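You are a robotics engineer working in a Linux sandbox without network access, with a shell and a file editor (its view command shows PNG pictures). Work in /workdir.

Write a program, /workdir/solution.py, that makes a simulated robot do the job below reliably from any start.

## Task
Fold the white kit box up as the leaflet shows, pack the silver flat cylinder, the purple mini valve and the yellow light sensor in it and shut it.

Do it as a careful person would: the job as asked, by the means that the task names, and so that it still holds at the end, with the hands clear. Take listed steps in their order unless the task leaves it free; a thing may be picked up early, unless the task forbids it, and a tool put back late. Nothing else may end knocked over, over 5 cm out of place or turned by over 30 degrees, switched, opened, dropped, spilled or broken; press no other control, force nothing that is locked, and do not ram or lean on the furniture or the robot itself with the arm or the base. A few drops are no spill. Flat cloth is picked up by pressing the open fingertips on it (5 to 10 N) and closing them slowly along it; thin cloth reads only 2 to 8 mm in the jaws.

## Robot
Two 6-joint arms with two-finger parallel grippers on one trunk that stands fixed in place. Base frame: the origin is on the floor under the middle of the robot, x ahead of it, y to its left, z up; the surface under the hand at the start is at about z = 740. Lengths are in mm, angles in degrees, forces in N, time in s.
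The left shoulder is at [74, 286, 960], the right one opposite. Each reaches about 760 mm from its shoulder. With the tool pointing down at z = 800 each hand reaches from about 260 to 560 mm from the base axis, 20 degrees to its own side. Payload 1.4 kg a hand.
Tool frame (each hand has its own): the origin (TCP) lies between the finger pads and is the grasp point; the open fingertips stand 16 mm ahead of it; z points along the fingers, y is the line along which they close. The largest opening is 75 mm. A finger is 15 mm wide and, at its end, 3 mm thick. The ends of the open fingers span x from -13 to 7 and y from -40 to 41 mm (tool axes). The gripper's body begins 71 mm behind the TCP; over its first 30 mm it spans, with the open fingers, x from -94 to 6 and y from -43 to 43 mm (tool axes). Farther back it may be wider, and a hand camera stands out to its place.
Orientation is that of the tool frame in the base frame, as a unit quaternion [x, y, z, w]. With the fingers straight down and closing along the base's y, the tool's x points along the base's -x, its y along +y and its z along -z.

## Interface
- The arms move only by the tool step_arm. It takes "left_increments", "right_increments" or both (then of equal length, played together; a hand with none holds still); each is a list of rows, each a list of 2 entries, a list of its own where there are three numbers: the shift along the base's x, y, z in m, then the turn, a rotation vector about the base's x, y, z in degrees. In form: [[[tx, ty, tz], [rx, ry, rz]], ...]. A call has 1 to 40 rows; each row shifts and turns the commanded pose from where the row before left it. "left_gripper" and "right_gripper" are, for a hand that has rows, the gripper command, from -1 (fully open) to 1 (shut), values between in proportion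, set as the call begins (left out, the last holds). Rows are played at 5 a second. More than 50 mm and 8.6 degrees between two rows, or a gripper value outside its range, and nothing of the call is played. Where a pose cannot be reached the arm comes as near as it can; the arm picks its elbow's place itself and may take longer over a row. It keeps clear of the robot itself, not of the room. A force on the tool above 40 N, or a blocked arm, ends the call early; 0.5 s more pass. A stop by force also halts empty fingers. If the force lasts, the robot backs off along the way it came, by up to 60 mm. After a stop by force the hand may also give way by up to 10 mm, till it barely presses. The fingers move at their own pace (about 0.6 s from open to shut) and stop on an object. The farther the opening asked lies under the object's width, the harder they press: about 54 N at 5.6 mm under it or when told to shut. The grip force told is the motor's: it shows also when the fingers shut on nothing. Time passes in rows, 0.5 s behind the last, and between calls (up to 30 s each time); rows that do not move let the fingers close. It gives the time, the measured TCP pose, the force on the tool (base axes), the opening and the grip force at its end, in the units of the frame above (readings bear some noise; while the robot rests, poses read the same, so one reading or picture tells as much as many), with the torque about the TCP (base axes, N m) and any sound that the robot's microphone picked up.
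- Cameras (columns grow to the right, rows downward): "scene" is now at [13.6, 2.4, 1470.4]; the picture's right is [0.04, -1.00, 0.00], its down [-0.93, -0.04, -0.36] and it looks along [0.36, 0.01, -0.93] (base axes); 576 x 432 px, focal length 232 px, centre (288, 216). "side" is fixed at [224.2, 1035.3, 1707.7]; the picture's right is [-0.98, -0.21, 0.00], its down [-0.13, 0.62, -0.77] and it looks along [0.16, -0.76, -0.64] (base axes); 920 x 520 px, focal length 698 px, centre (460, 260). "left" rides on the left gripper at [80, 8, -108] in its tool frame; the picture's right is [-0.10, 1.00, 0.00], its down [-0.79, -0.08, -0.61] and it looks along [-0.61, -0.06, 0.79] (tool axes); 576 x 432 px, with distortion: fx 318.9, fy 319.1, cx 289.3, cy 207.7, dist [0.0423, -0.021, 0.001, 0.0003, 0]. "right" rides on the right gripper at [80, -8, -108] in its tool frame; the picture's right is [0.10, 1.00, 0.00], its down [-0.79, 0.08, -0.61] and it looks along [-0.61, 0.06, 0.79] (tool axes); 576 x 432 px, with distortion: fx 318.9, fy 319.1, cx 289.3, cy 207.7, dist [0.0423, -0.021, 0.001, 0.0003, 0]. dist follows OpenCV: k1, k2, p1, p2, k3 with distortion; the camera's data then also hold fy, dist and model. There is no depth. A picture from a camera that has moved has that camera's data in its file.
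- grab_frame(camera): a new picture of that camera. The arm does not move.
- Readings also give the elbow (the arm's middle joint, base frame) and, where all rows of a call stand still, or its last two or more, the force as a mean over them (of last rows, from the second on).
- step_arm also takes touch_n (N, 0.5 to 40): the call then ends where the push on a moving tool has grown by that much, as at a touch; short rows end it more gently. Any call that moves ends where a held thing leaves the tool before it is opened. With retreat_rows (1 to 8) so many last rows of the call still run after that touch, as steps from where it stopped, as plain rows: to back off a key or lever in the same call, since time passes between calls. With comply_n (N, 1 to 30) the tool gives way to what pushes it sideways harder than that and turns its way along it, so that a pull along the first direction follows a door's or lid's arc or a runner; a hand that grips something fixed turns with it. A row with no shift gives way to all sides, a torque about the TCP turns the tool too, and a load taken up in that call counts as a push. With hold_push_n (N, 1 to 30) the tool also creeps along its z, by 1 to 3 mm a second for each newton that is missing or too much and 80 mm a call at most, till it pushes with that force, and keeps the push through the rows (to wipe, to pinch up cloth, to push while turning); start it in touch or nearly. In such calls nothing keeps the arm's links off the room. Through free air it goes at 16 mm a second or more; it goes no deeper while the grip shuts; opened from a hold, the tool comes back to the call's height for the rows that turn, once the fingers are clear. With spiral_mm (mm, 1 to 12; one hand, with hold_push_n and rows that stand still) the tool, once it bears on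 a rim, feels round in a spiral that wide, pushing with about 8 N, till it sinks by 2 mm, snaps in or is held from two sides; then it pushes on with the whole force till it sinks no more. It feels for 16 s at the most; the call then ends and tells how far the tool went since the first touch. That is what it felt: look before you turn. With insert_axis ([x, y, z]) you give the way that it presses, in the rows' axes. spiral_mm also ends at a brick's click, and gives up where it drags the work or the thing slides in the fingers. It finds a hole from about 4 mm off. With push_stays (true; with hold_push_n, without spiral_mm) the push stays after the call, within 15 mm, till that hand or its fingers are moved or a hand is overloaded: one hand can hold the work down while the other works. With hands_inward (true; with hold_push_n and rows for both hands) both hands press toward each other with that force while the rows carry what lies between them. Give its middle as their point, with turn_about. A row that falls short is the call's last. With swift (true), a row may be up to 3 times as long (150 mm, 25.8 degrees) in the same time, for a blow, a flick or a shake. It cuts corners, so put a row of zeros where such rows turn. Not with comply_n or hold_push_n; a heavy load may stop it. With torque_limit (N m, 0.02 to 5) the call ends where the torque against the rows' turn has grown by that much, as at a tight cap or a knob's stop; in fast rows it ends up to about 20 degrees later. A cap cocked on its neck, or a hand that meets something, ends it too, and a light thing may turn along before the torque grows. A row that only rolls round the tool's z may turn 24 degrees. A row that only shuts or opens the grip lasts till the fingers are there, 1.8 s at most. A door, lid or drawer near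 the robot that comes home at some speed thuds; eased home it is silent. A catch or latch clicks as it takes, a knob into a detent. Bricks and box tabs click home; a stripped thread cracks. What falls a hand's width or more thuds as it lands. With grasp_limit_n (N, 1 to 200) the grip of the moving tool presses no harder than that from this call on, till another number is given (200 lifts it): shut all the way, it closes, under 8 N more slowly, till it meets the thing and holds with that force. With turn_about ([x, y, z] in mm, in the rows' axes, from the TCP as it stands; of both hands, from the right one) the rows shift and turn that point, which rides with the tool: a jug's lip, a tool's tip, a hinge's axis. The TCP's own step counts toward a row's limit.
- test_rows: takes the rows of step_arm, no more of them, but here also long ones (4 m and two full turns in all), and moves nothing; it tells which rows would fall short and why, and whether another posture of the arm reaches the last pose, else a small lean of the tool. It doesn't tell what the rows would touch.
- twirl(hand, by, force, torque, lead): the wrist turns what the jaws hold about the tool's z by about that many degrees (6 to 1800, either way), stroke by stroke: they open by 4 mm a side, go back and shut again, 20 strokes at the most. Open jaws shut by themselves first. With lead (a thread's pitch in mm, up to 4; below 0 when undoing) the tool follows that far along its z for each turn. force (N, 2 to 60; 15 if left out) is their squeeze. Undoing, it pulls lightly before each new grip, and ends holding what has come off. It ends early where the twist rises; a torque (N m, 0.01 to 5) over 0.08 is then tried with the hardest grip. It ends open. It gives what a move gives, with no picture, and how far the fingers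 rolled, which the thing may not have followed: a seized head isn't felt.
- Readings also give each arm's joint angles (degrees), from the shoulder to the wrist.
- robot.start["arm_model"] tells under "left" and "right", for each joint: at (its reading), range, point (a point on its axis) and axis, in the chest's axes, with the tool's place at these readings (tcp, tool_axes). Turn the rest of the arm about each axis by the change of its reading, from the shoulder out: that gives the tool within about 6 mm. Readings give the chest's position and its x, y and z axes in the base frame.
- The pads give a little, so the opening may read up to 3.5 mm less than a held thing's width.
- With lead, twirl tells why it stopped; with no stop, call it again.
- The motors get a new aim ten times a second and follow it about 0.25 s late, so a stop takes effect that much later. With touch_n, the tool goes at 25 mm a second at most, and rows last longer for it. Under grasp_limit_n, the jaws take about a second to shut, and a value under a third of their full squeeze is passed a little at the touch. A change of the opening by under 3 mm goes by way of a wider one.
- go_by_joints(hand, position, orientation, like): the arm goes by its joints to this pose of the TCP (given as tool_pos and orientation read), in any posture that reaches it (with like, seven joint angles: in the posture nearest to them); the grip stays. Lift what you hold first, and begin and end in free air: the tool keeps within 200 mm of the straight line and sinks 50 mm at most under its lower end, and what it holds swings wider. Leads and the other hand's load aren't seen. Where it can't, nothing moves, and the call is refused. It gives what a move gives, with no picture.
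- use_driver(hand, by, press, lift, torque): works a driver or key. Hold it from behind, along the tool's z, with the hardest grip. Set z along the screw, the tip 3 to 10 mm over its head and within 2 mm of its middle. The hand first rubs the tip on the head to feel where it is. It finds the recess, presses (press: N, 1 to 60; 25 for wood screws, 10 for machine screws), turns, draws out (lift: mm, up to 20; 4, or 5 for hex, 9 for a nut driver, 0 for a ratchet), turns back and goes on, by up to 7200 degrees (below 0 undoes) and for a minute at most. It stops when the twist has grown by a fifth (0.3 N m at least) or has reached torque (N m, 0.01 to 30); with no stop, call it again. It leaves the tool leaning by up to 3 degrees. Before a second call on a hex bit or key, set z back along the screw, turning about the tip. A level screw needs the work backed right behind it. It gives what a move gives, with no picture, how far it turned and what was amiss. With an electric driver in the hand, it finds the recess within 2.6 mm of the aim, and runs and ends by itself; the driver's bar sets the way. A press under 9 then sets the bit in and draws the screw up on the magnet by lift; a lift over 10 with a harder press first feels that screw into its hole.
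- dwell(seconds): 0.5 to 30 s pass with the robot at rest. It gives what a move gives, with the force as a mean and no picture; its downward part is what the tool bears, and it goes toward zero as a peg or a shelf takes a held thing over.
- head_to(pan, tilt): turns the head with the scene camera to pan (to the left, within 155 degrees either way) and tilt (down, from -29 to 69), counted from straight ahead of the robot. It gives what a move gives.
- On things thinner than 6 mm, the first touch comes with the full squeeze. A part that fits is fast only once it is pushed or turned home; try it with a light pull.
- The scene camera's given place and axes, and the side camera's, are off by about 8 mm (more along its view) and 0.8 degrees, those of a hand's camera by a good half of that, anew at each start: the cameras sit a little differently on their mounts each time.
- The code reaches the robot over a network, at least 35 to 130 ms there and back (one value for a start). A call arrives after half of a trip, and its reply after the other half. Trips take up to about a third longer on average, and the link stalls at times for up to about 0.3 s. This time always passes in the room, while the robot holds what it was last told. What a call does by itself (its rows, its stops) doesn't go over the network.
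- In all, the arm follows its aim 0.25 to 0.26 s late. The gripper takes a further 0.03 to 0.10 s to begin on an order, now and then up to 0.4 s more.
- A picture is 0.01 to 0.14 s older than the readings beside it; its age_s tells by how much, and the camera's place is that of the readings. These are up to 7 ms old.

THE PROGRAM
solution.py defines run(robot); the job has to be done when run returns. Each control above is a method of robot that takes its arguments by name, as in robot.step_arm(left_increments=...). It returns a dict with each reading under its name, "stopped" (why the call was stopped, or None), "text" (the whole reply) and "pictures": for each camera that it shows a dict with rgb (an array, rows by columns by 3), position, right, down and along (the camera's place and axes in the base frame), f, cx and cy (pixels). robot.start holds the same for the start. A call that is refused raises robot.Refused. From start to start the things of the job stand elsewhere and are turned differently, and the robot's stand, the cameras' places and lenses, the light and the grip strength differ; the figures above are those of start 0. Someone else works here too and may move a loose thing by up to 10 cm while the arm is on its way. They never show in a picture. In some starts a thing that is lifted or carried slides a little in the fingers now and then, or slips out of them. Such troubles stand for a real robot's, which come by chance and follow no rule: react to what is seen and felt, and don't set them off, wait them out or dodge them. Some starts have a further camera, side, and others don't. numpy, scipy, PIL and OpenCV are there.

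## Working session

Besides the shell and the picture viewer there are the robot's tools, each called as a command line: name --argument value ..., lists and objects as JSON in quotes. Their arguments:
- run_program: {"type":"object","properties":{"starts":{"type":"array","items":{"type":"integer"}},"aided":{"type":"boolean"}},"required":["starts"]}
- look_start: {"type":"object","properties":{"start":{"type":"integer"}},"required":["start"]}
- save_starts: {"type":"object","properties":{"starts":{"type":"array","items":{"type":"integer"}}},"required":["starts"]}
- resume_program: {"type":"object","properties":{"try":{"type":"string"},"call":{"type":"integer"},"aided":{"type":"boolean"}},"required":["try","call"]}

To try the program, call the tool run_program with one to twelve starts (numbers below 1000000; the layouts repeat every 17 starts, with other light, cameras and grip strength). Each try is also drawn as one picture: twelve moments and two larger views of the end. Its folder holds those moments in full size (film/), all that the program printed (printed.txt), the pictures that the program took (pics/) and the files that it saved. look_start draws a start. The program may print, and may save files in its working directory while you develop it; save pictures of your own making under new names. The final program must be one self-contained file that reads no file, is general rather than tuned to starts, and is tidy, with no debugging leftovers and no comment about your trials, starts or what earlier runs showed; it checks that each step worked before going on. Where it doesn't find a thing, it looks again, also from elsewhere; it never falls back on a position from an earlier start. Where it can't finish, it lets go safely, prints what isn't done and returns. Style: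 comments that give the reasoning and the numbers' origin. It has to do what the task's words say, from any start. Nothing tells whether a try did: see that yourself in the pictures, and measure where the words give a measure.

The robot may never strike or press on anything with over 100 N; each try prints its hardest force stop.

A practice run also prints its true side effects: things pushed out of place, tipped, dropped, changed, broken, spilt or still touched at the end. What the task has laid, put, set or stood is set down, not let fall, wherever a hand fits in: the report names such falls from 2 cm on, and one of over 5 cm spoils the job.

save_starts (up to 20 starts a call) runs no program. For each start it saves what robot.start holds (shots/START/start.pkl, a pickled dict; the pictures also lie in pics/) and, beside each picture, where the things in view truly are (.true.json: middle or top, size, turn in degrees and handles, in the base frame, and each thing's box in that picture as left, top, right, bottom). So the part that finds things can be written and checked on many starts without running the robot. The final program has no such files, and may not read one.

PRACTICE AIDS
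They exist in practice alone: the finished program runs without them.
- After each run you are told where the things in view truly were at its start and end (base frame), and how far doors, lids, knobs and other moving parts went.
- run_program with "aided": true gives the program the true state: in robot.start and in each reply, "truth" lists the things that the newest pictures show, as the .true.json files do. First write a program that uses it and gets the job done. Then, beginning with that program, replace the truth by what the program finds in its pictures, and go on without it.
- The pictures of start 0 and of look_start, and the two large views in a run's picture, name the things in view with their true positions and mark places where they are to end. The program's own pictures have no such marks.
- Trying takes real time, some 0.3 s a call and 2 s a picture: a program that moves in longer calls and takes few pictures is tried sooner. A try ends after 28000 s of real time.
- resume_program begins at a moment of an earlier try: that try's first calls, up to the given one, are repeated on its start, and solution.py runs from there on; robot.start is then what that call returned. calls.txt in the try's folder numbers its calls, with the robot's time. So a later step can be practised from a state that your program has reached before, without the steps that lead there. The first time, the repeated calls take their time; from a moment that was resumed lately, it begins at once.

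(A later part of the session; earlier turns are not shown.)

run_program --starts '[75,76,77,78,79,80,81,82,83,84,85,86]'

```text
start 75: the program ran to its end; ended at 1336 s after 545 calls; force stops 0; side effects: none; picture: runs/068_start75/film.png
truly, at the start (base frame, mm): white kit box middle [324.0, -52.0, 741.0], turned 33.0 degrees; silver flat cylinder middle [463.0, 328.0, 749.0], turned -22.0 degrees; white kit box inside top [323.0, -51.0, 743.0], turned 33.0 degrees; purple mini valve middle [412.0, -339.0, 749.0], turned 96.0 degrees; yellow light sensor middle [331.0, -421.0, 749.0], turned 110.0 degrees; white kit box right back ear middle [365.0, 99.0, 741.0], turned to 0.0 degrees (shut 90.0, open 0.0); white kit box back wall middle [267.0, 37.0, 741.0], turned to -0.0 degrees (shut 90.0, open 0.0); white kit box right lid wing middle [300.0, 181.0, 741.0], turned to 0.0 degrees (shut 90.0, open 0.0); white kit box right side middle [422.0, 10.0, 741.0], turned to 0.0 degrees (shut 90.0, open 0.0); white kit box lid middle [213.0, 121.0, 741.0], turned to -0.0 degrees (shut 90.0, open 0.0); white kit box left front ear middle [285.0, -205.0, 741.0], turned to -0.0 degrees (shut 90.0, open 0.0); white kit box inner wall middle [411.0, -187.0, 741.0], turned to -0.0 degrees (shut 90.0, open 0.0); white kit box wall top middle [396.0, -164.0, 741.0], turned to -0.0 degrees (shut 90.0, open 0.0); white kit box front wall middle [381.0, -141.0, 741.0], turned to -0.0 degrees (shut 90.0, open 0.0); white kit box left back ear middle [170.0, -26.0, 741.0], turned to 0.0 degrees (shut 90.0, open 0.0); white kit box left side middle [227.0, -115.0, 741.0], turned to 0.0 degrees (shut 90.0, open 0.0)
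truly, at the end (base frame, mm): white kit box middle [406.0, -102.0, 741.0], turned 18.0 degrees; silver flat cylinder middle [361.0, -109.0, 752.0], turned -71.0 degrees; white kit box inside top [406.0, -100.0, 743.0], turned 18.0 degrees; purple mini valve middle [443.0, -87.0, 752.0], turned 109.0 degrees; yellow light sensor middle [406.0, -109.0, 752.0], turned -76.0 degrees
truly, parts that move: white kit box right back ear turns from 90 (shut) to 0 (open) degrees: 0 at the start, -17.9 to 155.1 on the way, 89.6 at the end; white kit box back wall turns from 90 (shut) to 0 (open) degrees: -0 at the start, -1.1 to 90.6 on the way, 90 at the end; white kit box right lid wing turns from 90 (shut) to 0 (open) degrees: 0 at the start, -0.2 to 151.1 on the way, 89.7 at the end; white kit box right side turns from 90 (shut) to 0 (open) degrees: 0 at the start, 0 to 142.5 on the way, 89.5 at the end; white kit box lid turns from 90 (shut) to 0 (open) degrees: -0 at the start, -2.2 to 92.6 on the way, 92.6 at the end; white kit box left front ear turns from 90 (shut) to 0 (open) degrees: -0 at the start, -30.8 to 155.2 on the way, 89.6 at the end; white kit box inner wall turns from 90 (shut) to 0 (open) degrees: -0 at the start, -0.2 to 110.3 on the way, 98.2 at the end; white kit box wall top turns from 90 (shut) to 0 (open) degrees: -0 at the start, -0.4 to 98 on the way, 80.9 at the end

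start 76: the program ran to its end; ended at 1291 s after 525 calls; force stops 0; side effects: none; picture: runs/068_start76/film.png
truly, at the start (base frame, mm): white kit box middle [514.0, 21.0, 741.0], turned 19.0 degrees; silver flat cylinder middle [426.0, 498.0, 749.0], turned 175.0 degrees; white kit box inside top [513.0, 23.0, 743.0], turned 19.0 degrees; purple mini valve middle [614.0, -292.0, 749.0], turned 3.0 degrees; yellow light sensor middle [417.0, -302.0, 749.0], turned 24.0 degrees; white kit box left lid wing middle [346.0, 185.0, 741.0], turned to 0.0 degrees (shut 90.0, open 0.0); white kit box left back ear middle [370.0, 83.0, 741.0], turned to 0.0 degrees (shut 90.0, open 0.0); white kit box lid middle [446.0, 216.0, 741.0], turned to 0.0 degrees (shut 90.0, open 0.0); white kit box left side middle [404.0, -17.0, 741.0], turned to 0.0 degrees (shut 90.0, open 0.0); white kit box back wall middle [479.0, 121.0, 741.0], turned to -0.0 degrees (shut 90.0, open 0.0); white kit box lid flap middle [415.0, 307.0, 741.0], turned to 0.0 degrees (shut 90.0, open 0.0); white kit box right lid wing middle [545.0, 253.0, 741.0], turned to 0.0 degrees (shut 90.0, open 0.0); white kit box left front ear middle [439.0, -118.0, 741.0], turned to -0.0 degrees (shut 90.0, open 0.0); white kit box right back ear middle [588.0, 158.0, 741.0], turned to 0.0 degrees (shut 90.0, open 0.0); white kit box front wall middle [548.0, -79.0, 741.0], turned to -0.0 degrees (shut 90.0, open 0.0); white kit box right side middle [623.0, 59.0, 741.0], turned to 0.0 degrees (shut 90.0, open 0.0)
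truly, at the end (base frame, mm): white kit box middle [414.0, -109.0, 741.0], turned 16.0 degrees; silver flat cylinder middle [366.0, -100.0, 752.0], turned 106.0 degrees; white kit box inside top [414.0, -108.0, 743.0], turned 16.0 degrees; purple mini valve middle [454.0, -100.0, 752.0], turned 106.0 degrees; yellow light sensor middle [420.0, -117.0, 752.0], turned 100.0 degrees
truly, parts that move: white kit box left lid wing turns from 90 (shut) to 0 (open) degrees: 0 at the start, 0 to 151 on the way, 89.9 at the end; white kit box left back ear turns from 90 (shut) to 0 (open) degrees: 0 at the start, -26.1 to 154.9 on the way, 89.6 at the end; white kit box lid turns from 90 (shut) to 0 (open) degrees: 0 at the start, -1.5 to 95 on the way, 94.9 at the end; white kit box left side turns from 90 (shut) to 0 (open) degrees: 0 at the start, 0 to 145.5 on the way, 89.7 at the end; white kit box back wall turns from 90 (shut) to 0 (open) degrees: -0 at the start, -0.6 to 90.5 on the way, 87.5 at the end; white kit box lid flap turns from 90 (shut) to 0 (open) degrees: 0 at the start, -51.2 to 103.9 on the way, 84.8 at the end; white kit box right lid wing turns from 90 (shut) to 0 (open) degrees: 0 at the start, -0.4 to 151.3 on the way, 90.2 at the end; white kit box left front ear turns from 90 (shut) to 0 (open) degrees: -0 at the start, -26.2 to 155.3 on the way, 89.6 at the end

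start 77: the program ran to its end; ended at 1318 s after 532 calls; force stops 1, the hardest at 40 N; side effects: none; picture: runs/068_start77/film.png
truly, at the start (base frame, mm): white kit box middle [349.0, -75.0, 741.0], turned 2.0 degrees; silver flat cylinder middle [301.0, 320.0, 749.0], turned -109.0 degrees; white kit box inside top [349.0, -74.0, 743.0], turned 2.0 degrees; purple mini valve middle [376.0, -560.0, 749.0], turned -61.0 degrees; yellow light sensor middle [538.0, -286.0, 749.0], turned 55.0 degrees; white kit box left back ear middle [230.0, 26.0, 741.0], turned to 0.0 degrees (shut 90.0, open 0.0); white kit box inner wall middle [354.0, -235.0, 741.0], turned to 0.0 degrees (shut 90.0, open 0.0); white kit box back wall middle [346.0, 30.0, 741.0], turned to -0.0 degrees (shut 90.0, open 0.0); white kit box left side middle [233.0, -79.0, 741.0], turned to 0.0 degrees (shut 90.0, open 0.0); white kit box wall top middle [353.0, -209.0, 741.0], turned to -0.0 degrees (shut 90.0, open 0.0); white kit box front wall middle [352.0, -181.0, 741.0], turned to -0.0 degrees (shut 90.0, open 0.0); white kit box left lid wing middle [237.0, 131.0, 741.0], turned to 0.0 degrees (shut 90.0, open 0.0); white kit box left front ear middle [237.0, -186.0, 741.0], turned to -0.0 degrees (shut 90.0, open 0.0); white kit box lid middle [343.0, 131.0, 741.0], turned to 0.0 degrees (shut 90.0, open 0.0); white kit box right front ear middle [468.0, -179.0, 741.0], turned to -0.0 degrees (shut 90.0, open 0.0); white kit box right back ear middle [461.0, 33.0, 741.0], turned to 0.0 degrees (shut 90.0, open 0.0)
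truly, at the end (base frame, mm): white kit box middle [412.0, -98.0, 741.0], turned 16.0 degrees; silver flat cylinder middle [364.0, -91.0, 752.0], turned 107.0 degrees; white kit box inside top [411.0, -96.0, 743.0], turned 16.0 degrees; purple mini valve middle [457.0, -100.0, 752.0], turned 106.0 degrees; yellow light sensor middle [417.0, -104.0, 752.0], turned 102.0 degrees
truly, parts that move: white kit box left back ear turns from 90 (shut) to 0 (open) degrees: 0 at the start, -19.7 to 155.2 on the way, 90.3 at the end; white kit box inner wall turns from 90 (shut) to 0 (open) degrees: 0 at the start, -0.1 to 109.1 on the way, 98.4 at the end; white kit box back wall turns from 90 (shut) to 0 (open) degrees: -0 at the start, -0.8 to 90.6 on the way, 45.5 at the end; white kit box left side turns from 90 (shut) to 0 (open) degrees: 0 at the start, 0 to 143.1 on the way, 88.7 at the end; white kit box wall top turns from 90 (shut) to 0 (open) degrees: -0 at the start, -0.2 to 98.5 on the way, 80.6 at the end; white kit box front wall turns from 90 (shut) to 0 (open) degrees: -0 at the start, -0 to 90.8 on the way, 89.5 at the end; white kit box left lid wing turns from 90 (shut) to 0 (open) degrees: 0 at the start, 0 to 151.2 on the way, 90 at the end; white kit box left front ear turns from 90 (shut) to 0 (open) degrees: -0 at the start, -19.7 to 155.3 on the way, 89.6 at the end
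Beginning the step anew: stopped in row 4 (left hand): the force on the tool passed its limit at 40 N (the readings are from after the stop); the commanded pose is now the measured one.

start 78: the program ran to its end; ended at 1258 s after 517 calls; force stops 0; side effects: none; picture: runs/068_start78/film.png
truly, at the start (base frame, mm): white kit box middle [361.0, -88.0, 741.0], turned 20.0 degrees; silver flat cylinder middle [465.0, 328.0, 749.0], turned -55.0 degrees; white kit box inside top [360.0, -86.0, 743.0], turned 20.0 degrees; purple mini valve middle [432.0, -361.0, 749.0], turned -96.0 degrees; yellow light sensor middle [320.0, -408.0, 749.0], turned 22.0 degrees; white kit box back wall middle [324.0, 12.0, 741.0], turned to -0.0 degrees (shut 90.0, open 0.0); white kit box lid middle [290.0, 106.0, 741.0], turned to 0.0 degrees (shut 90.0, open 0.0); white kit box left front ear middle [289.0, -228.0, 741.0], turned to -0.0 degrees (shut 90.0, open 0.0); white kit box left back ear middle [216.0, -28.0, 741.0], turned to 0.0 degrees (shut 90.0, open 0.0); white kit box left lid wing middle [190.0, 73.0, 741.0], turned to 0.0 degrees (shut 90.0, open 0.0); white kit box inner wall middle [416.0, -238.0, 741.0], turned to 0.0 degrees (shut 90.0, open 0.0); white kit box wall top middle [406.0, -213.0, 741.0], turned to -0.0 degrees (shut 90.0, open 0.0); white kit box front wall middle [397.0, -187.0, 741.0], turned to -0.0 degrees (shut 90.0, open 0.0); white kit box right back ear middle [433.0, 51.0, 741.0], turned to 0.0 degrees (shut 90.0, open 0.0); white kit box right lid wing middle [388.0, 145.0, 741.0], turned to 0.0 degrees (shut 90.0, open 0.0); white kit box left side middle [252.0, -127.0, 741.0], turned to 0.0 degrees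 (shut 90.0, open 0.0)
truly, at the end (base frame, mm): white kit box middle [409.0, -105.0, 741.0], turned 18.0 degrees; silver flat cylinder middle [364.0, -111.0, 752.0], turned -72.0 degrees; white kit box inside top [408.0, -104.0, 743.0], turned 18.0 degrees; purple mini valve middle [451.0, -95.0, 752.0], turned -72.0 degrees; yellow light sensor middle [416.0, -114.0, 752.0], turned 102.0 degrees
truly, parts that move: white kit box back wall turns from 90 (shut) to 0 (open) degrees: -0 at the start, -1 to 90.6 on the way, 87.5 at the end; white kit box lid turns from 90 (shut) to 0 (open) degrees: 0 at the start, -1.8 to 95 on the way, 94.9 at the end; white kit box left front ear turns from 90 (shut) to 0 (open) degrees: -0 at the start, -30.2 to 155.2 on the way, 89.6 at the end; white kit box left back ear turns from 90 (shut) to 0 (open) degrees: 0 at the start, -30.2 to 155.1 on the way, 89.5 at the end; white kit box left lid wing turns from 90 (shut) to 0 (open) degrees: 0 at the start, 0 to 150.6 on the way, 89 at the end; white kit box inner wall turns from 90 (shut) to 0 (open) degrees: 0 at the start, -0.2 to 109.2 on the way, 95.1 at the end; white kit box wall top turns from 90 (shut) to 0 (open) degrees: -0 at the start, -0.2 to 98.2 on the way, 84 at the end; white kit box front wall turns from 90 (shut) to 0 (open) degrees: -0 at the start, -0.1 to 90.7 on the way, 89.4 at the end

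start 79: the program ran to its end; ended at 113 s after 52 calls; force stops 0; side effects: none; picture: runs/068_start79/film.png
truly, at the start (base frame, mm): white kit box middle [479.0, -99.0, 741.0], turned -136.0 degrees; silver flat cylinder middle [380.0, 427.0, 749.0], turned -16.0 degrees; white kit box inside top [480.0, -100.0, 743.0], turned -136.0 degrees; purple mini valve middle [409.0, -312.0, 749.0], turned -151.0 degrees; yellow light sensor middle [374.0, -413.0, 749.0], turned 142.0 degrees; white kit box right side middle [396.0, -180.0, 741.0], turned to 0.0 degrees (shut 90.0, open 0.0); white kit box right front ear middle [321.0, -103.0, 741.0], turned to -0.0 degrees (shut 90.0, open 0.0); white kit box right back ear middle [470.0, -255.0, 741.0], turned to 0.0 degrees (shut 90.0, open 0.0); white kit box front wall middle [405.0, -23.0, 741.0], turned to -0.0 degrees (shut 90.0, open 0.0); white kit box wall top middle [386.0, -4.0, 741.0], turned to -0.0 degrees (shut 90.0, open 0.0); white kit box inner wall middle [367.0, 16.0, 741.0], turned to 0.0 degrees (shut 90.0, open 0.0); white kit box back wall middle [553.0, -174.0, 741.0], turned to -0.0 degrees (shut 90.0, open 0.0); white kit box right lid wing middle [550.0, -322.0, 741.0], turned to 0.0 degrees (shut 90.0, open 0.0); white kit box lid middle [623.0, -246.0, 741.0], turned to 0.0 degrees (shut 90.0, open 0.0); white kit box left front ear middle [486.0, 59.0, 741.0], turned to -0.0 degrees (shut 90.0, open 0.0); white kit box left side middle [561.0, -18.0, 741.0], turned to 0.0 degrees (shut 90.0, open 0.0)
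truly, at the end (base frame, mm): white kit box middle [479.0, -99.0, 741.0], turned -136.0 degrees; silver flat cylinder middle [380.0, 427.0, 749.0], turned -16.0 degrees; white kit box inside top [480.0, -100.0, 743.0], turned -136.0 degrees; purple mini valve middle [404.0, -513.0, 749.0], turned 148.0 degrees; yellow light sensor middle [374.0, -413.0, 749.0], turned 142.0 degrees
truly, parts that move: white kit box right side turns from 90 (shut) to 0 (open) degrees: 0 at the start, 0 to 0 on the way, 0 at the end; white kit box right front ear turns from 90 (shut) to 0 (open) degrees: -0 at the start, -0 to -0 on the way, -0 at the end; white kit box right back ear turns from 90 (shut) to 0 (open) degrees: 0 at the start, 0 to 0 on the way, 0 at the end; white kit box front wall turns from 90 (shut) to 0 (open) degrees: -0 at the start, -0 to -0 on the way, -0 at the end; white kit box wall top turns from 90 (shut) to 0 (open) degrees: -0 at the start, -0 to -0 on the way, -0 at the end; white kit box inner wall turns from 90 (shut) to 0 (open) degrees: 0 at the start, 0 to 0 on the way, 0 at the end; white kit box back wall turns from 90 (shut) to 0 (open) degrees: -0 at the start, -0 to -0 on the way, -0 at the end; white kit box right lid wing turns from 90 (shut) to 0 (open) degrees: 0 at the start, 0 to 0 on the way, 0 at the end
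Beginning the step anew: a pose is beyond the reach of the left arm.
Beginning the step anew: a pose is beyond the reach of the left arm.
Beginning the step anew: a pose is beyond the reach of the left arm.
Beginning the step anew: a pose is beyond the reach of the left arm.
Beginning the step anew: a pose is beyond the reach of the left arm.
Beginning the step anew: a pose is beyond the reach of the left arm.
Beginning the step anew: a pose is beyond the reach of the left arm.
Not done: sliding the blank into reach, and all that comes after it.

start 80: the program ran to its end; ended at 1328 s after 547 calls; force stops 0; side effects: none; picture: runs/068_start80/film.png
truly, at the start (base frame, mm): white kit box middle [368.0, -83.0, 741.0], turned 25.0 degrees; silver flat cylinder middle [475.0, 228.0, 749.0], turned 171.0 degrees; white kit box inside top [367.0, -82.0, 743.0], turned 25.0 degrees; purple mini valve middle [423.0, -385.0, 749.0], turned 94.0 degrees; yellow light sensor middle [324.0, -333.0, 749.0], turned 62.0 degrees; white kit box back wall middle [323.0, 12.0, 741.0], turned to -0.0 degrees (shut 90.0, open 0.0); white kit box lid middle [280.0, 103.0, 741.0], turned to -0.0 degrees (shut 90.0, open 0.0); white kit box left back ear middle [219.0, -37.0, 741.0], turned to 0.0 degrees (shut 90.0, open 0.0); white kit box left lid wing middle [183.0, 61.0, 741.0], turned to 0.0 degrees (shut 90.0, open 0.0); white kit box left front ear middle [309.0, -230.0, 741.0], turned to -0.0 degrees (shut 90.0, open 0.0); white kit box front wall middle [413.0, -179.0, 741.0], turned to -0.0 degrees (shut 90.0, open 0.0); white kit box wall top middle [425.0, -204.0, 741.0], turned to -0.0 degrees (shut 90.0, open 0.0); white kit box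 left side middle [263.0, -133.0, 741.0], turned to 0.0 degrees (shut 90.0, open 0.0); white kit box right back ear middle [428.0, 61.0, 741.0], turned to 0.0 degrees (shut 90.0, open 0.0); white kit box inner wall middle [436.0, -228.0, 741.0], turned to -0.0 degrees (shut 90.0, open 0.0); white kit box right lid wing middle [374.0, 151.0, 741.0], turned to 0.0 degrees (shut 90.0, open 0.0)
truly, at the end (base frame, mm): white kit box middle [407.0, -98.0, 741.0], turned 18.0 degrees; silver flat cylinder middle [362.0, -107.0, 752.0], turned 108.0 degrees; white kit box inside top [406.0, -96.0, 743.0], turned 18.0 degrees; purple mini valve middle [448.0, -87.0, 752.0], turned 108.0 degrees; yellow light sensor middle [414.0, -88.0, 752.0], turned 105.0 degrees
truly, parts that move: white kit box back wall turns from 90 (shut) to 0 (open) degrees: -0 at the start, -0.7 to 90.5 on the way, 90.1 at the end; white kit box lid turns from 90 (shut) to 0 (open) degrees: -0 at the start, -1.7 to 92.5 on the way, 92.5 at the end; white kit box left back ear turns from 90 (shut) to 0 (open) degrees: 0 at the start, -26.2 to 155.4 on the way, 89.7 at the end; white kit box left lid wing turns from 90 (shut) to 0 (open) degrees: 0 at the start, 0 to 149.9 on the way, 89.3 at the end; white kit box left front ear turns from 90 (shut) to 0 (open) degrees: -0 at the start, -26.2 to 155.2 on the way, 89.6 at the end; white kit box front wall turns from 90 (shut) to 0 (open) degrees: -0 at the start, -0.1 to 90.6 on the way, 89.5 at the end; white kit box wall top turns from 90 (shut) to 0 (open) degrees: -0 at the start, -1.3 to 98.7 on the way, 80.3 at the end; white kit box left side turns from 90 (shut) to 0 (open) degrees: 0 at the start, 0 to 145.5 on the way, 89.5 at the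 end
Beginning the step anew: stopped in row 10 (right hand): the held thing left the tool; the commanded pose is now the measured one.

start 81: the program ran to its end; ended at 1361 s after 568 calls; force stops 0; side effects: none; picture: runs/068_start81/film.png
truly, at the start (base frame, mm): white kit box middle [363.0, -124.0, 741.0], turned -13.0 degrees; silver flat cylinder middle [399.0, 359.0, 749.0], turned 74.0 degrees; white kit box inside top [363.0, -122.0, 743.0], turned -13.0 degrees; purple mini valve middle [303.0, -345.0, 749.0], turned -53.0 degrees; yellow light sensor middle [538.0, -354.0, 749.0], turned 138.0 degrees; white kit box front wall middle [339.0, -227.0, 741.0], turned to -0.0 degrees (shut 90.0, open 0.0); white kit box left back ear middle [274.0, 5.0, 741.0], turned to 0.0 degrees (shut 90.0, open 0.0); white kit box wall top middle [333.0, -254.0, 741.0], turned to -0.0 degrees (shut 90.0, open 0.0); white kit box inner wall middle [327.0, -280.0, 741.0], turned to 0.0 degrees (shut 90.0, open 0.0); white kit box left lid wing middle [308.0, 104.0, 741.0], turned to 0.0 degrees (shut 90.0, open 0.0); white kit box left front ear middle [226.0, -202.0, 741.0], turned to -0.0 degrees (shut 90.0, open 0.0); white kit box back wall middle [387.0, -21.0, 741.0], turned to -0.0 degrees (shut 90.0, open 0.0); white kit box right front ear middle [451.0, -255.0, 741.0], turned to -0.0 degrees (shut 90.0, open 0.0); white kit box left side middle [250.0, -98.0, 741.0], turned to 0.0 degrees (shut 90.0, open 0.0); white kit box lid middle [410.0, 77.0, 741.0], turned to 0.0 degrees (shut 90.0, open 0.0); white kit box right side middle [476.0, -150.0, 741.0], turned to 0.0 degrees (shut 90.0, open 0.0)
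truly, at the end (base frame, mm): white kit box middle [409.0, -106.0, 741.0], turned 16.0 degrees; silver flat cylinder middle [370.0, -129.0, 752.0], turned -74.0 degrees; white kit box inside top [409.0, -104.0, 743.0], turned 16.0 degrees; purple mini valve middle [448.0, -95.0, 752.0], turned 106.0 degrees; yellow light sensor middle [416.0, -117.0, 752.0], turned -78.0 degrees
truly, parts that move: white kit box front wall turns from 90 (shut) to 0 (open) degrees: -0 at the start, -0 to 90.6 on the way, 89.5 at the end; white kit box left back ear turns from 90 (shut) to 0 (open) degrees: 0 at the start, -27.9 to 155.5 on the way, 89.7 at the end; white kit box wall top turns from 90 (shut) to 0 (open) degrees: -0 at the start, -0.9 to 97.9 on the way, 83 at the end; white kit box inner wall turns from 90 (shut) to 0 (open) degrees: 0 at the start, -0.6 to 108.5 on the way, 97.4 at the end; white kit box left lid wing turns from 90 (shut) to 0 (open) degrees: 0 at the start, 0 to 150.6 on the way, 89.8 at the end; white kit box left front ear turns from 90 (shut) to 0 (open) degrees: -0 at the start, -27.9 to 154.8 on the way, 89.6 at the end; white kit box back wall turns from 90 (shut) to 0 (open) degrees: -0 at the start, -0.7 to 90.6 on the way, 87.5 at the end; white kit box right front ear turns from 90 (shut) to 0 (open) degrees: -0 at the start, -17.6 to 154.2 on the way, 89.6 at the end

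start 82: the program ran to its end; ended at 1350 s after 545 calls; force stops 0; side effects: none; picture: runs/068_start82/film.png
truly, at the start (base frame, mm): white kit box middle [322.0, -9.0, 741.0], turned -138.0 degrees; silver flat cylinder middle [317.0, 239.0, 749.0], turned -30.0 degrees; white kit box inside top [323.0, -10.0, 743.0], turned -138.0 degrees; purple mini valve middle [470.0, -418.0, 749.0], turned -152.0 degrees; yellow light sensor middle [377.0, -485.0, 749.0], turned -18.0 degrees; white kit box front wall middle [251.0, 70.0, 741.0], turned to -0.0 degrees (shut 90.0, open 0.0); white kit box wall top middle [233.0, 90.0, 741.0], turned to -0.0 degrees (shut 90.0, open 0.0); white kit box right lid wing middle [385.0, -234.0, 741.0], turned to 0.0 degrees (shut 90.0, open 0.0); white kit box inner wall middle [215.0, 110.0, 741.0], turned to 0.0 degrees (shut 90.0, open 0.0); white kit box right back ear middle [307.0, -164.0, 741.0], turned to 0.0 degrees (shut 90.0, open 0.0); white kit box left front ear middle [335.0, 149.0, 741.0], turned to -0.0 degrees (shut 90.0, open 0.0); white kit box right front ear middle [164.0, -7.0, 741.0], turned to -0.0 degrees (shut 90.0, open 0.0); white kit box left side middle [408.0, 69.0, 741.0], turned to 0.0 degrees (shut 90.0, open 0.0); white kit box right side middle [237.0, -86.0, 741.0], turned to 0.0 degrees (shut 90.0, open 0.0); white kit box back wall middle [393.0, -87.0, 741.0], turned to -0.0 degrees (shut 90.0, open 0.0); white kit box lid middle [461.0, -161.0, 741.0], turned to 0.0 degrees (shut 90.0, open 0.0)
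truly, at the end (base frame, mm): white kit box middle [409.0, 110.0, 741.0], turned 164.0 degrees; silver flat cylinder middle [454.0, 115.0, 752.0], turned 74.0 degrees; white kit box inside top [409.0, 109.0, 743.0], turned 164.0 degrees; purple mini valve middle [368.0, 121.0, 752.0], turned -105.0 degrees; yellow light sensor middle [408.0, 115.0, 752.0], turned 76.0 degrees
truly, parts that move: white kit box front wall turns from 90 (shut) to 0 (open) degrees: -0 at the start, -0.1 to 90.7 on the way, 89.5 at the end; white kit box wall top turns from 90 (shut) to 0 (open) degrees: -0 at the start, -0.1 to 98.4 on the way, 83.3 at the end; white kit box right lid wing turns from 90 (shut) to 0 (open) degrees: 0 at the start, 0 to 151.3 on the way, 89.4 at the end; white kit box inner wall turns from 90 (shut) to 0 (open) degrees: 0 at the start, 0 to 108.4 on the way, 97.1 at the end; white kit box right back ear turns from 90 (shut) to 0 (open) degrees: 0 at the start, -32.5 to 155 on the way, 89.7 at the end; white kit box left front ear turns from 90 (shut) to 0 (open) degrees: -0 at the start, -16.1 to 154.1 on the way, 89.6 at the end; white kit box right front ear turns from 90 (shut) to 0 (open) degrees: -0 at the start, -32.6 to 154.9 on the way, 89.6 at the end; white kit box left side turns from 90 (shut) to 0 (open) degrees: 0 at the start, 0 to 141.9 on the way, 89.7 at the end

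start 83: the program ran to its end; ended at 1089 s after 464 calls; force stops 0; side effects: none; picture: runs/068_start83/film.png
truly, at the start (base frame, mm): white kit box middle [437.0, -46.0, 741.0], turned -165.0 degrees; silver flat cylinder middle [268.0, 185.0, 749.0], turned 145.0 degrees; white kit box inside top [437.0, -48.0, 743.0], turned -165.0 degrees; purple mini valve middle [398.0, -374.0, 749.0], turned 160.0 degrees; yellow light sensor middle [263.0, -436.0, 749.0], turned -113.0 degrees; white kit box right front ear middle [298.0, 29.0, 741.0], turned to -0.0 degrees (shut 90.0, open 0.0); white kit box right side middle [325.0, -75.0, 741.0], turned to 0.0 degrees (shut 90.0, open 0.0); white kit box front wall middle [410.0, 57.0, 741.0], turned to -0.0 degrees (shut 90.0, open 0.0); white kit box wall top middle [403.0, 83.0, 741.0], turned to -0.0 degrees (shut 90.0, open 0.0); white kit box inner wall middle [396.0, 109.0, 741.0], turned to 0.0 degrees (shut 90.0, open 0.0); white kit box right lid wing middle [387.0, -275.0, 741.0], turned to 0.0 degrees (shut 90.0, open 0.0); white kit box right back ear middle [351.0, -177.0, 741.0], turned to 0.0 degrees (shut 90.0, open 0.0); white kit box lid middle [488.0, -246.0, 741.0], turned to 0.0 degrees (shut 90.0, open 0.0); white kit box back wall middle [463.0, -148.0, 741.0], turned to -0.0 degrees (shut 90.0, open 0.0); white kit box left front ear middle [521.0, 87.0, 741.0], turned to -0.0 degrees (shut 90.0, open 0.0); white kit box lid flap middle [512.0, -339.0, 741.0], turned to 0.0 degrees (shut 90.0, open 0.0)
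truly, at the end (base frame, mm): white kit box middle [413.0, 120.0, 742.0], turned 164.0 degrees; silver flat cylinder middle [358.0, 360.0, 749.0], turned -169.0 degrees; white kit box inside top [413.0, 119.0, 743.0], turned 164.0 degrees; purple mini valve middle [381.0, -416.0, 749.0], turned 160.0 degrees; yellow light sensor middle [263.0, -436.0, 749.0], turned -113.0 degrees
truly, parts that move: white kit box right front ear turns from 90 (shut) to 0 (open) degrees: -0 at the start, -27.5 to 155.6 on the way, 89.6 at the end; white kit box right side turns from 90 (shut) to 0 (open) degrees: 0 at the start, 0 to 146 on the way, 88.8 at the end; white kit box front wall turns from 90 (shut) to 0 (open) degrees: -0 at the start, -0.1 to 90.6 on the way, 89.5 at the end; white kit box wall top turns from 90 (shut) to 0 (open) degrees: -0 at the start, -1.3 to 98.3 on the way, 81.8 at the end; white kit box inner wall turns from 90 (shut) to 0 (open) degrees: 0 at the start, -0.9 to 108.9 on the way, 97.3 at the end; white kit box right lid wing turns from 90 (shut) to 0 (open) degrees: 0 at the start, 0 to 1.2 on the way, 0.8 at the end; white kit box right back ear turns from 90 (shut) to 0 (open) degrees: 0 at the start, -27.5 to 155.2 on the way, 90.9 at the end; white kit box lid turns from 90 (shut) to 0 (open) degrees: 0 at the start, -1.9 to 3.1 on the way, 0.2 at the end
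Beginning the step anew: the box is not where it was.
Beginning the step anew: the box is not where it was.
Beginning the step anew: the box is not where it was.
Beginning the step anew: the box is not where it was.
Not done: raising the lid, and all that comes after it.

start 84: the program ran to its end; ended at 1393 s after 592 calls; force stops 0; side effects: none; picture: runs/068_start84/film.png
truly, at the start (base frame, mm): white kit box middle [479.0, -164.0, 741.0], turned 7.0 degrees; silver flat cylinder middle [405.0, 323.0, 749.0], turned -18.0 degrees; white kit box inside top [479.0, -163.0, 743.0], turned 7.0 degrees; purple mini valve middle [364.0, -378.0, 749.0], turned 179.0 degrees; yellow light sensor middle [327.0, -501.0, 749.0], turned -94.0 degrees; white kit box left lid wing middle [350.0, 31.0, 741.0], turned to 0.0 degrees (shut 90.0, open 0.0); white kit box left back ear middle [352.0, -73.0, 741.0], turned to 0.0 degrees (shut 90.0, open 0.0); white kit box left front ear middle [377.0, -285.0, 741.0], turned to -0.0 degrees (shut 90.0, open 0.0); white kit box lid middle [455.0, 40.0, 741.0], turned to 0.0 degrees (shut 90.0, open 0.0); white kit box left side middle [364.0, -178.0, 741.0], turned to 0.0 degrees (shut 90.0, open 0.0); white kit box back wall middle [467.0, -59.0, 741.0], turned to -0.0 degrees (shut 90.0, open 0.0); white kit box lid flap middle [444.0, 136.0, 741.0], turned to 0.0 degrees (shut 90.0, open 0.0); white kit box front wall middle [491.0, -269.0, 741.0], turned to -0.0 degrees (shut 90.0, open 0.0); white kit box wall top middle [494.0, -297.0, 741.0], turned to -0.0 degrees (shut 90.0, open 0.0); white kit box inner wall middle [498.0, -323.0, 741.0], turned to 0.0 degrees (shut 90.0, open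 0.0); white kit box right lid wing middle [559.0, 56.0, 741.0], turned to 0.0 degrees (shut 90.0, open 0.0)
truly, at the end (base frame, mm): white kit box middle [416.0, -101.0, 741.0], turned 16.0 degrees; silver flat cylinder middle [372.0, -106.0, 752.0], turned -74.0 degrees; white kit box inside top [415.0, -99.0, 743.0], turned 16.0 degrees; purple mini valve middle [456.0, -89.0, 752.0], turned -73.0 degrees; yellow light sensor middle [413.0, -98.0, 752.0], turned 106.0 degrees
truly, parts that move: white kit box left lid wing turns from 90 (shut) to 0 (open) degrees: 0 at the start, 0 to 151.4 on the way, 90.2 at the end; white kit box left back ear turns from 90 (shut) to 0 (open) degrees: 0 at the start, -27.5 to 154.9 on the way, 89.7 at the end; white kit box left front ear turns from 90 (shut) to 0 (open) degrees: -0 at the start, -27.5 to 156.1 on the way, 89.6 at the end; white kit box lid turns from 90 (shut) to 0 (open) degrees: 0 at the start, -1.9 to 94.9 on the way, 94.9 at the end; white kit box left side turns from 90 (shut) to 0 (open) degrees: 0 at the start, 0 to 146 on the way, 89.7 at the end; white kit box back wall turns from 90 (shut) to 0 (open) degrees: -0 at the start, -0.5 to 90.6 on the way, 87.6 at the end; white kit box lid flap turns from 90 (shut) to 0 (open) degrees: 0 at the start, -50.4 to 110.5 on the way, 84.8 at the end; white kit box front wall turns from 90 (shut) to 0 (open) degrees: -0 at the start, -0.1 to 90.7 on the way, 89.5 at the end

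start 85: the program ran to its end; ended at 1260 s after 516 calls; force stops 0; side effects: none; picture: runs/068_start85/film.png
truly, at the start (base frame, mm): white kit box middle [336.0, -121.0, 741.0], turned -1.0 degrees; silver flat cylinder middle [525.0, 406.0, 749.0], turned 67.0 degrees; white kit box inside top [336.0, -119.0, 743.0], turned -1.0 degrees; purple mini valve middle [571.0, -339.0, 749.0], turned -53.0 degrees; yellow light sensor middle [548.0, -484.0, 749.0], turned 134.0 degrees; white kit box inner wall middle [334.0, -281.0, 741.0], turned to 0.0 degrees (shut 90.0, open 0.0); white kit box wall top middle [334.0, -254.0, 741.0], turned to -0.0 degrees (shut 90.0, open 0.0); white kit box front wall middle [335.0, -227.0, 741.0], turned to -0.0 degrees (shut 90.0, open 0.0); white kit box left lid wing middle [234.0, 90.0, 741.0], turned to 0.0 degrees (shut 90.0, open 0.0); white kit box left back ear middle [223.0, -14.0, 741.0], turned to 0.0 degrees (shut 90.0, open 0.0); white kit box left front ear middle [219.0, -227.0, 741.0], turned to -0.0 degrees (shut 90.0, open 0.0); white kit box lid middle [340.0, 85.0, 741.0], turned to 0.0 degrees (shut 90.0, open 0.0); white kit box right front ear middle [450.0, -230.0, 741.0], turned to -0.0 degrees (shut 90.0, open 0.0); white kit box back wall middle [338.0, -15.0, 741.0], turned to -0.0 degrees (shut 90.0, open 0.0); white kit box lid flap middle [341.0, 181.0, 741.0], turned to 0.0 degrees (shut 90.0, open 0.0); white kit box left side middle [221.0, -119.0, 741.0], turned to 0.0 degrees (shut 90.0, open 0.0)
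truly, at the end (base frame, mm): white kit box middle [411.0, -107.0, 741.0], turned 16.0 degrees; silver flat cylinder middle [371.0, -126.0, 752.0], turned -74.0 degrees; white kit box inside top [411.0, -105.0, 743.0], turned 16.0 degrees; purple mini valve middle [455.0, -107.0, 752.0], turned 107.0 degrees; yellow light sensor middle [417.0, -109.0, 752.0], turned -77.0 degrees
truly, parts that move: white kit box inner wall turns from 90 (shut) to 0 (open) degrees: 0 at the start, -1 to 110.1 on the way, 98.5 at the end; white kit box wall top turns from 90 (shut) to 0 (open) degrees: -0 at the start, -1.4 to 98.2 on the way, 80.5 at the end; white kit box front wall turns from 90 (shut) to 0 (open) degrees: -0 at the start, -0 to 90.7 on the way, 89.5 at the end; white kit box left lid wing turns from 90 (shut) to 0 (open) degrees: 0 at the start, 0 to 151 on the way, 89.2 at the end; white kit box left back ear turns from 90 (shut) to 0 (open) degrees: 0 at the start, -27.9 to 155 on the way, 89.7 at the end; white kit box left front ear turns from 90 (shut) to 0 (open) degrees: -0 at the start, -27.9 to 155.4 on the way, 89.6 at the end; white kit box lid turns from 90 (shut) to 0 (open) degrees: 0 at the start, -1.9 to 95 on the way, 94.9 at the end; white kit box right front ear turns from 90 (shut) to 0 (open) degrees: -0 at the start, -12.9 to 154 on the way, 89.6 at the end

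start 86: the program ran to its end; ended at 1370 s after 559 calls; force stops 0; side effects: purple mini valve was let fall 2 cm into its place; picture: runs/068_start86/film.png
truly, at the start (base frame, mm): white kit box middle [361.0, -165.0, 741.0], turned 17.0 degrees; silver flat cylinder middle [340.0, 213.0, 749.0], turned -105.0 degrees; white kit box inside top [361.0, -163.0, 743.0], turned 17.0 degrees; purple mini valve middle [221.0, -440.0, 749.0], turned -33.0 degrees; yellow light sensor middle [432.0, -480.0, 749.0], turned 3.0 degrees; white kit box lid middle [302.0, 33.0, 741.0], turned to 0.0 degrees (shut 90.0, open 0.0); white kit box left front ear middle [282.0, -301.0, 741.0], turned to -0.0 degrees (shut 90.0, open 0.0); white kit box left lid wing middle [200.0, 5.0, 741.0], turned to 0.0 degrees (shut 90.0, open 0.0); white kit box back wall middle [331.0, -63.0, 741.0], turned to -0.0 degrees (shut 90.0, open 0.0); white kit box inner wall middle [408.0, -318.0, 741.0], turned to 0.0 degrees (shut 90.0, open 0.0); white kit box wall top middle [400.0, -292.0, 741.0], turned to -0.0 degrees (shut 90.0, open 0.0); white kit box front wall middle [392.0, -266.0, 741.0], turned to -0.0 degrees (shut 90.0, open 0.0); white kit box left back ear middle [220.0, -97.0, 741.0], turned to 0.0 degrees (shut 90.0, open 0.0); white kit box lid flap middle [274.0, 125.0, 741.0], turned to 0.0 degrees (shut 90.0, open 0.0); white kit box right lid wing middle [402.0, 66.0, 741.0], turned to 0.0 degrees (shut 90.0, open 0.0); white kit box left side middle [251.0, -198.0, 741.0], turned to 0.0 degrees (shut 90.0, open 0.0)
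truly, at the end (base frame, mm): white kit box middle [416.0, -103.0, 741.0], turned 16.0 degrees; silver flat cylinder middle [374.0, -125.0, 752.0], turned -74.0 degrees; white kit box inside top [415.0, -102.0, 743.0], turned 16.0 degrees; purple mini valve middle [462.0, -108.0, 752.0], turned -74.0 degrees; yellow light sensor middle [417.0, -102.0, 752.0], turned 103.0 degrees
truly, parts that move: white kit box lid turns from 90 (shut) to 0 (open) degrees: 0 at the start, -1.6 to 95 on the way, 94.9 at the end; white kit box left front ear turns from 90 (shut) to 0 (open) degrees: -0 at the start, -27.9 to 155.2 on the way, 89.6 at the end; white kit box left lid wing turns from 90 (shut) to 0 (open) degrees: 0 at the start, 0 to 151.3 on the way, 90.2 at the end; white kit box back wall turns from 90 (shut) to 0 (open) degrees: -0 at the start, -0.8 to 90.6 on the way, 87.5 at the end; white kit box inner wall turns from 90 (shut) to 0 (open) degrees: 0 at the start, -0.8 to 108.2 on the way, 91.8 at the end; white kit box wall top turns from 90 (shut) to 0 (open) degrees: -0 at the start, -1.1 to 97.9 on the way, 87.3 at the end; white kit box front wall turns from 90 (shut) to 0 (open) degrees: -0 at the start, -0.1 to 90.7 on the way, 89.4 at the end; white kit box left back ear turns from 90 (shut) to 0 (open) degrees: 0 at the start, -27.9 to 155.2 on the way, 89.6 at the end
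```

View /workdir/runs/068_start77/film.png

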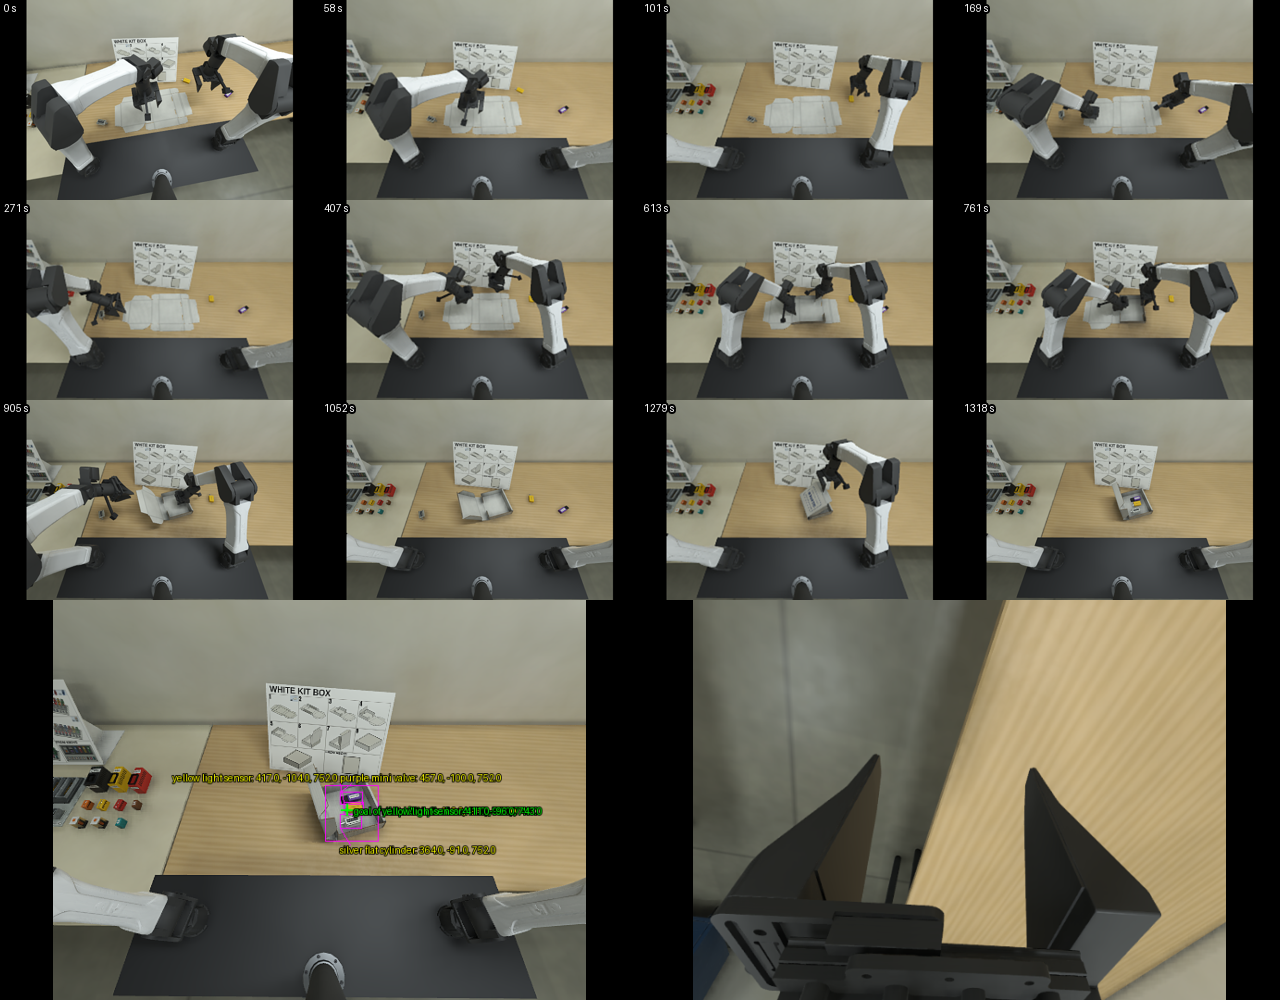

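```bash
cd /workdir && ls runs/068_start77 runs/068_start77/pics | tail -30; tail -60 runs/068_start77/calls.txt | cut -c1-160; cat runs/068_start77/printed.txt
```

```text
446_scene.json
446_scene.png
461_scene.json
461_scene.png
464_scene.json
464_scene.png
466_right.json
466_right.png
486_right.json
486_right.png
489_scene.json
489_scene.png
491_right.json
491_right.png
510_right.json
510_right.png
513_scene.json
513_scene.png
515_left.json
515_left.png
533_left.json
533_left.png
537_scene.json
537_scene.png
573_scene.json
573_scene.png
575_scene.json
575_scene.png
583_scene.json
583_scene.png
473 1181.4 s step_arm
474 1182.8 s step_arm
475 1183.8 s step_arm
476 1185.0 s step_arm
477 1186.0 s step_arm
478 1188.0 s step_arm
479 1189.5 s step_arm
480 1191.6 s step_arm
481 1193.0 s step_arm
482 1194.7 s step_arm
483 1194.8 s grab_frame
484 1197.7 s step_arm
485 1205.4 s step_arm
486 1209.0 s dwell
487 1209.1 s grab_frame
488 1214.9 s step_arm
489 1216.6 s step_arm
490 1217.6 s step_arm
491 1218.7 s step_arm
492 1220.7 s step_arm
493 1225.2 s step_arm
494 1228.0 s step_arm
495 1229.1 s step_arm
496 1234.1 s step_arm
497 1236.6 s step_arm
498 1239.2 s step_arm
499 1240.7 s step_arm
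500 1243.3 s step_arm
501 1245.0 s step_arm
502 1246.6 s step_arm
503 1249.3 s step_arm
504 1252.9 s step_arm
505 1254.5 s step_arm
506 1255.6 s step_arm
507 1256.6 s step_arm
508 1258.0 s step_arm
509 1259.1 s step_arm
510 1260.1 s step_arm
511 1261.3 s step_arm
512 1263.0 s step_arm
513 1265.2 s step_arm
514 1266.7 s step_arm
515 1269.1 s step_arm
516 1271.8 s step_arm
517 1272.6 s go_by_joints
518 1279.5 s step_arm
519 1280.9 s step_arm
520 1281.8 s go_by_joints
521 1287.8 s step_arm
522 1287.9 s grab_frame
523 1291.7 s dwell
524 1291.8 s grab_frame
525 1298.8 s step_arm
526 1300.4 s step_arm
527 1302.5 s step_arm
528 1304.7 s step_arm
529 1307.6 s step_arm
530 1314.2 s step_arm
531 1317.8 s dwell
532 1318.0 s grab_frame
Beginning the step anew: stopped in row 4 (left hand): the force on the tool passed its limit at 40 N (the readings are from after the stop); the commanded pose is now the measured one.
```

```bash
cd /workdir && python3 - <<'EOF'
import cv2,numpy as np
ims=[]
for n in ('537','573','575','583'):
    im=cv2.imread(f'runs/068_start77/pics/{n}_scene.png'); ims.append(cv2.resize(im[130:290,210:390],None,fx=3,fy=3,interpolation=cv2.INTER_CUBIC))
cv2.imwrite('v/a.png',np.vstack([np.hstack(ims[:2]),np.hstack(ims[2:])]))
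EOF
ls runs/068_start77/film
```

```text
00_0s.png
01_58s.png
02_101s.png
03_169s.png
04_271s.png
05_407s.png
06_613s.png
07_761s.png
08_905s.png
09_1052s.png
10_1279s.png
11_1318s.png
```

View /workdir/v/a.png

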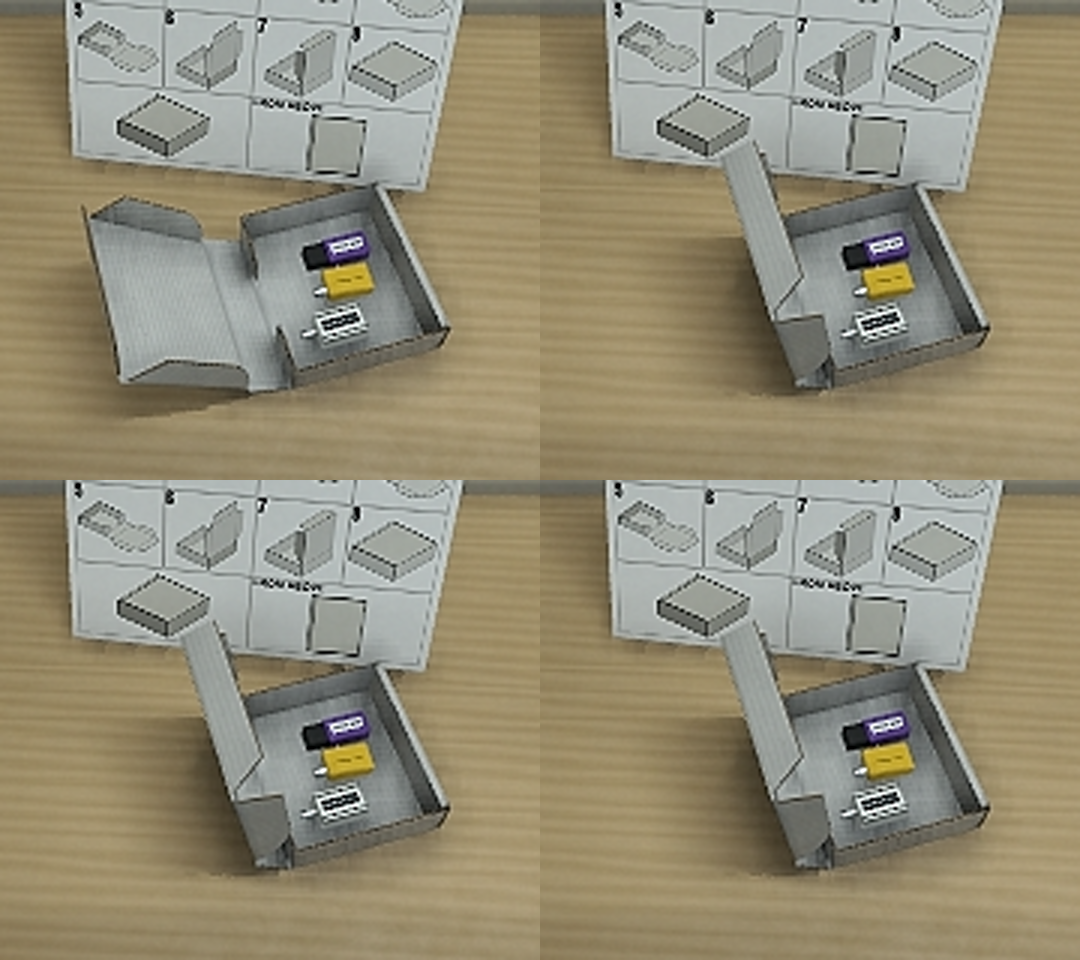

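```bash
cd /workdir && ls runs/068_start83/pics | grep png | tail -22; tail -75 runs/068_start83/calls.txt | awk '{printf "%s:%s ", $1,$4}'; python3 - <<'EOF'
import cv2,numpy as np,glob
fs=sorted(glob.glob('runs/068_start83/pics/*.png'))[-12:]
ims=[]
for f in fs:
    im=cv2.resize(cv2.imread(f),(432,324)); cv2.putText(im,f.split('/')[-1],(5,20),0,.6,(0,0,255),2); ims.append(im)
cv2.imwrite('v/a.png',np.vstack([np.hstack(ims[i:i+3]) for i in range(0,12,3)]))
EOF
```

```text
329_right.png
331_right.png
342_right.png
354_left.png
363_left.png
365_left.png
375_left.png
385_left.png
387_left.png
415_left.png
424_left.png
432_left.png
440_left.png
448_scene.png
455_left.png
463_left.png
472_scene.png
478_left.png
486_left.png
494_scene.png
499_left.png
507_left.png
390:step_arm 391:grab_frame 392:step_arm 393:step_arm 394:step_arm 395:step_arm 396:step_arm 397:step_arm 398:step_arm 399:grab_frame 400:step_arm 401:step_arm 402:step_arm 403:step_arm 404:step_arm 405:step_arm 406:grab_frame 407:step_arm 408:step_arm 409:step_arm 410:step_arm 411:step_arm 412:step_arm 413:step_arm 414:grab_frame 415:step_arm 416:step_arm 417:step_arm 418:step_arm 419:step_arm 420:step_arm 421:step_arm 422:grab_frame 423:step_arm 424:step_arm 425:step_arm 426:step_arm 427:step_arm 428:grab_frame 429:step_arm 430:step_arm 431:step_arm 432:step_arm 433:step_arm 434:step_arm 435:step_arm 436:grab_frame 437:step_arm 438:step_arm 439:step_arm 440:step_arm 441:step_arm 442:step_arm 443:step_arm 444:grab_frame 445:step_arm 446:step_arm 447:step_arm 448:step_arm 449:grab_frame 450:step_arm 451:step_arm 452:step_arm 453:step_arm 454:step_arm 455:step_arm 456:step_arm 457:grab_frame 458:step_arm 459:step_arm 460:step_arm 461:step_arm 462:step_arm 463:step_arm 464:step_arm 
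```

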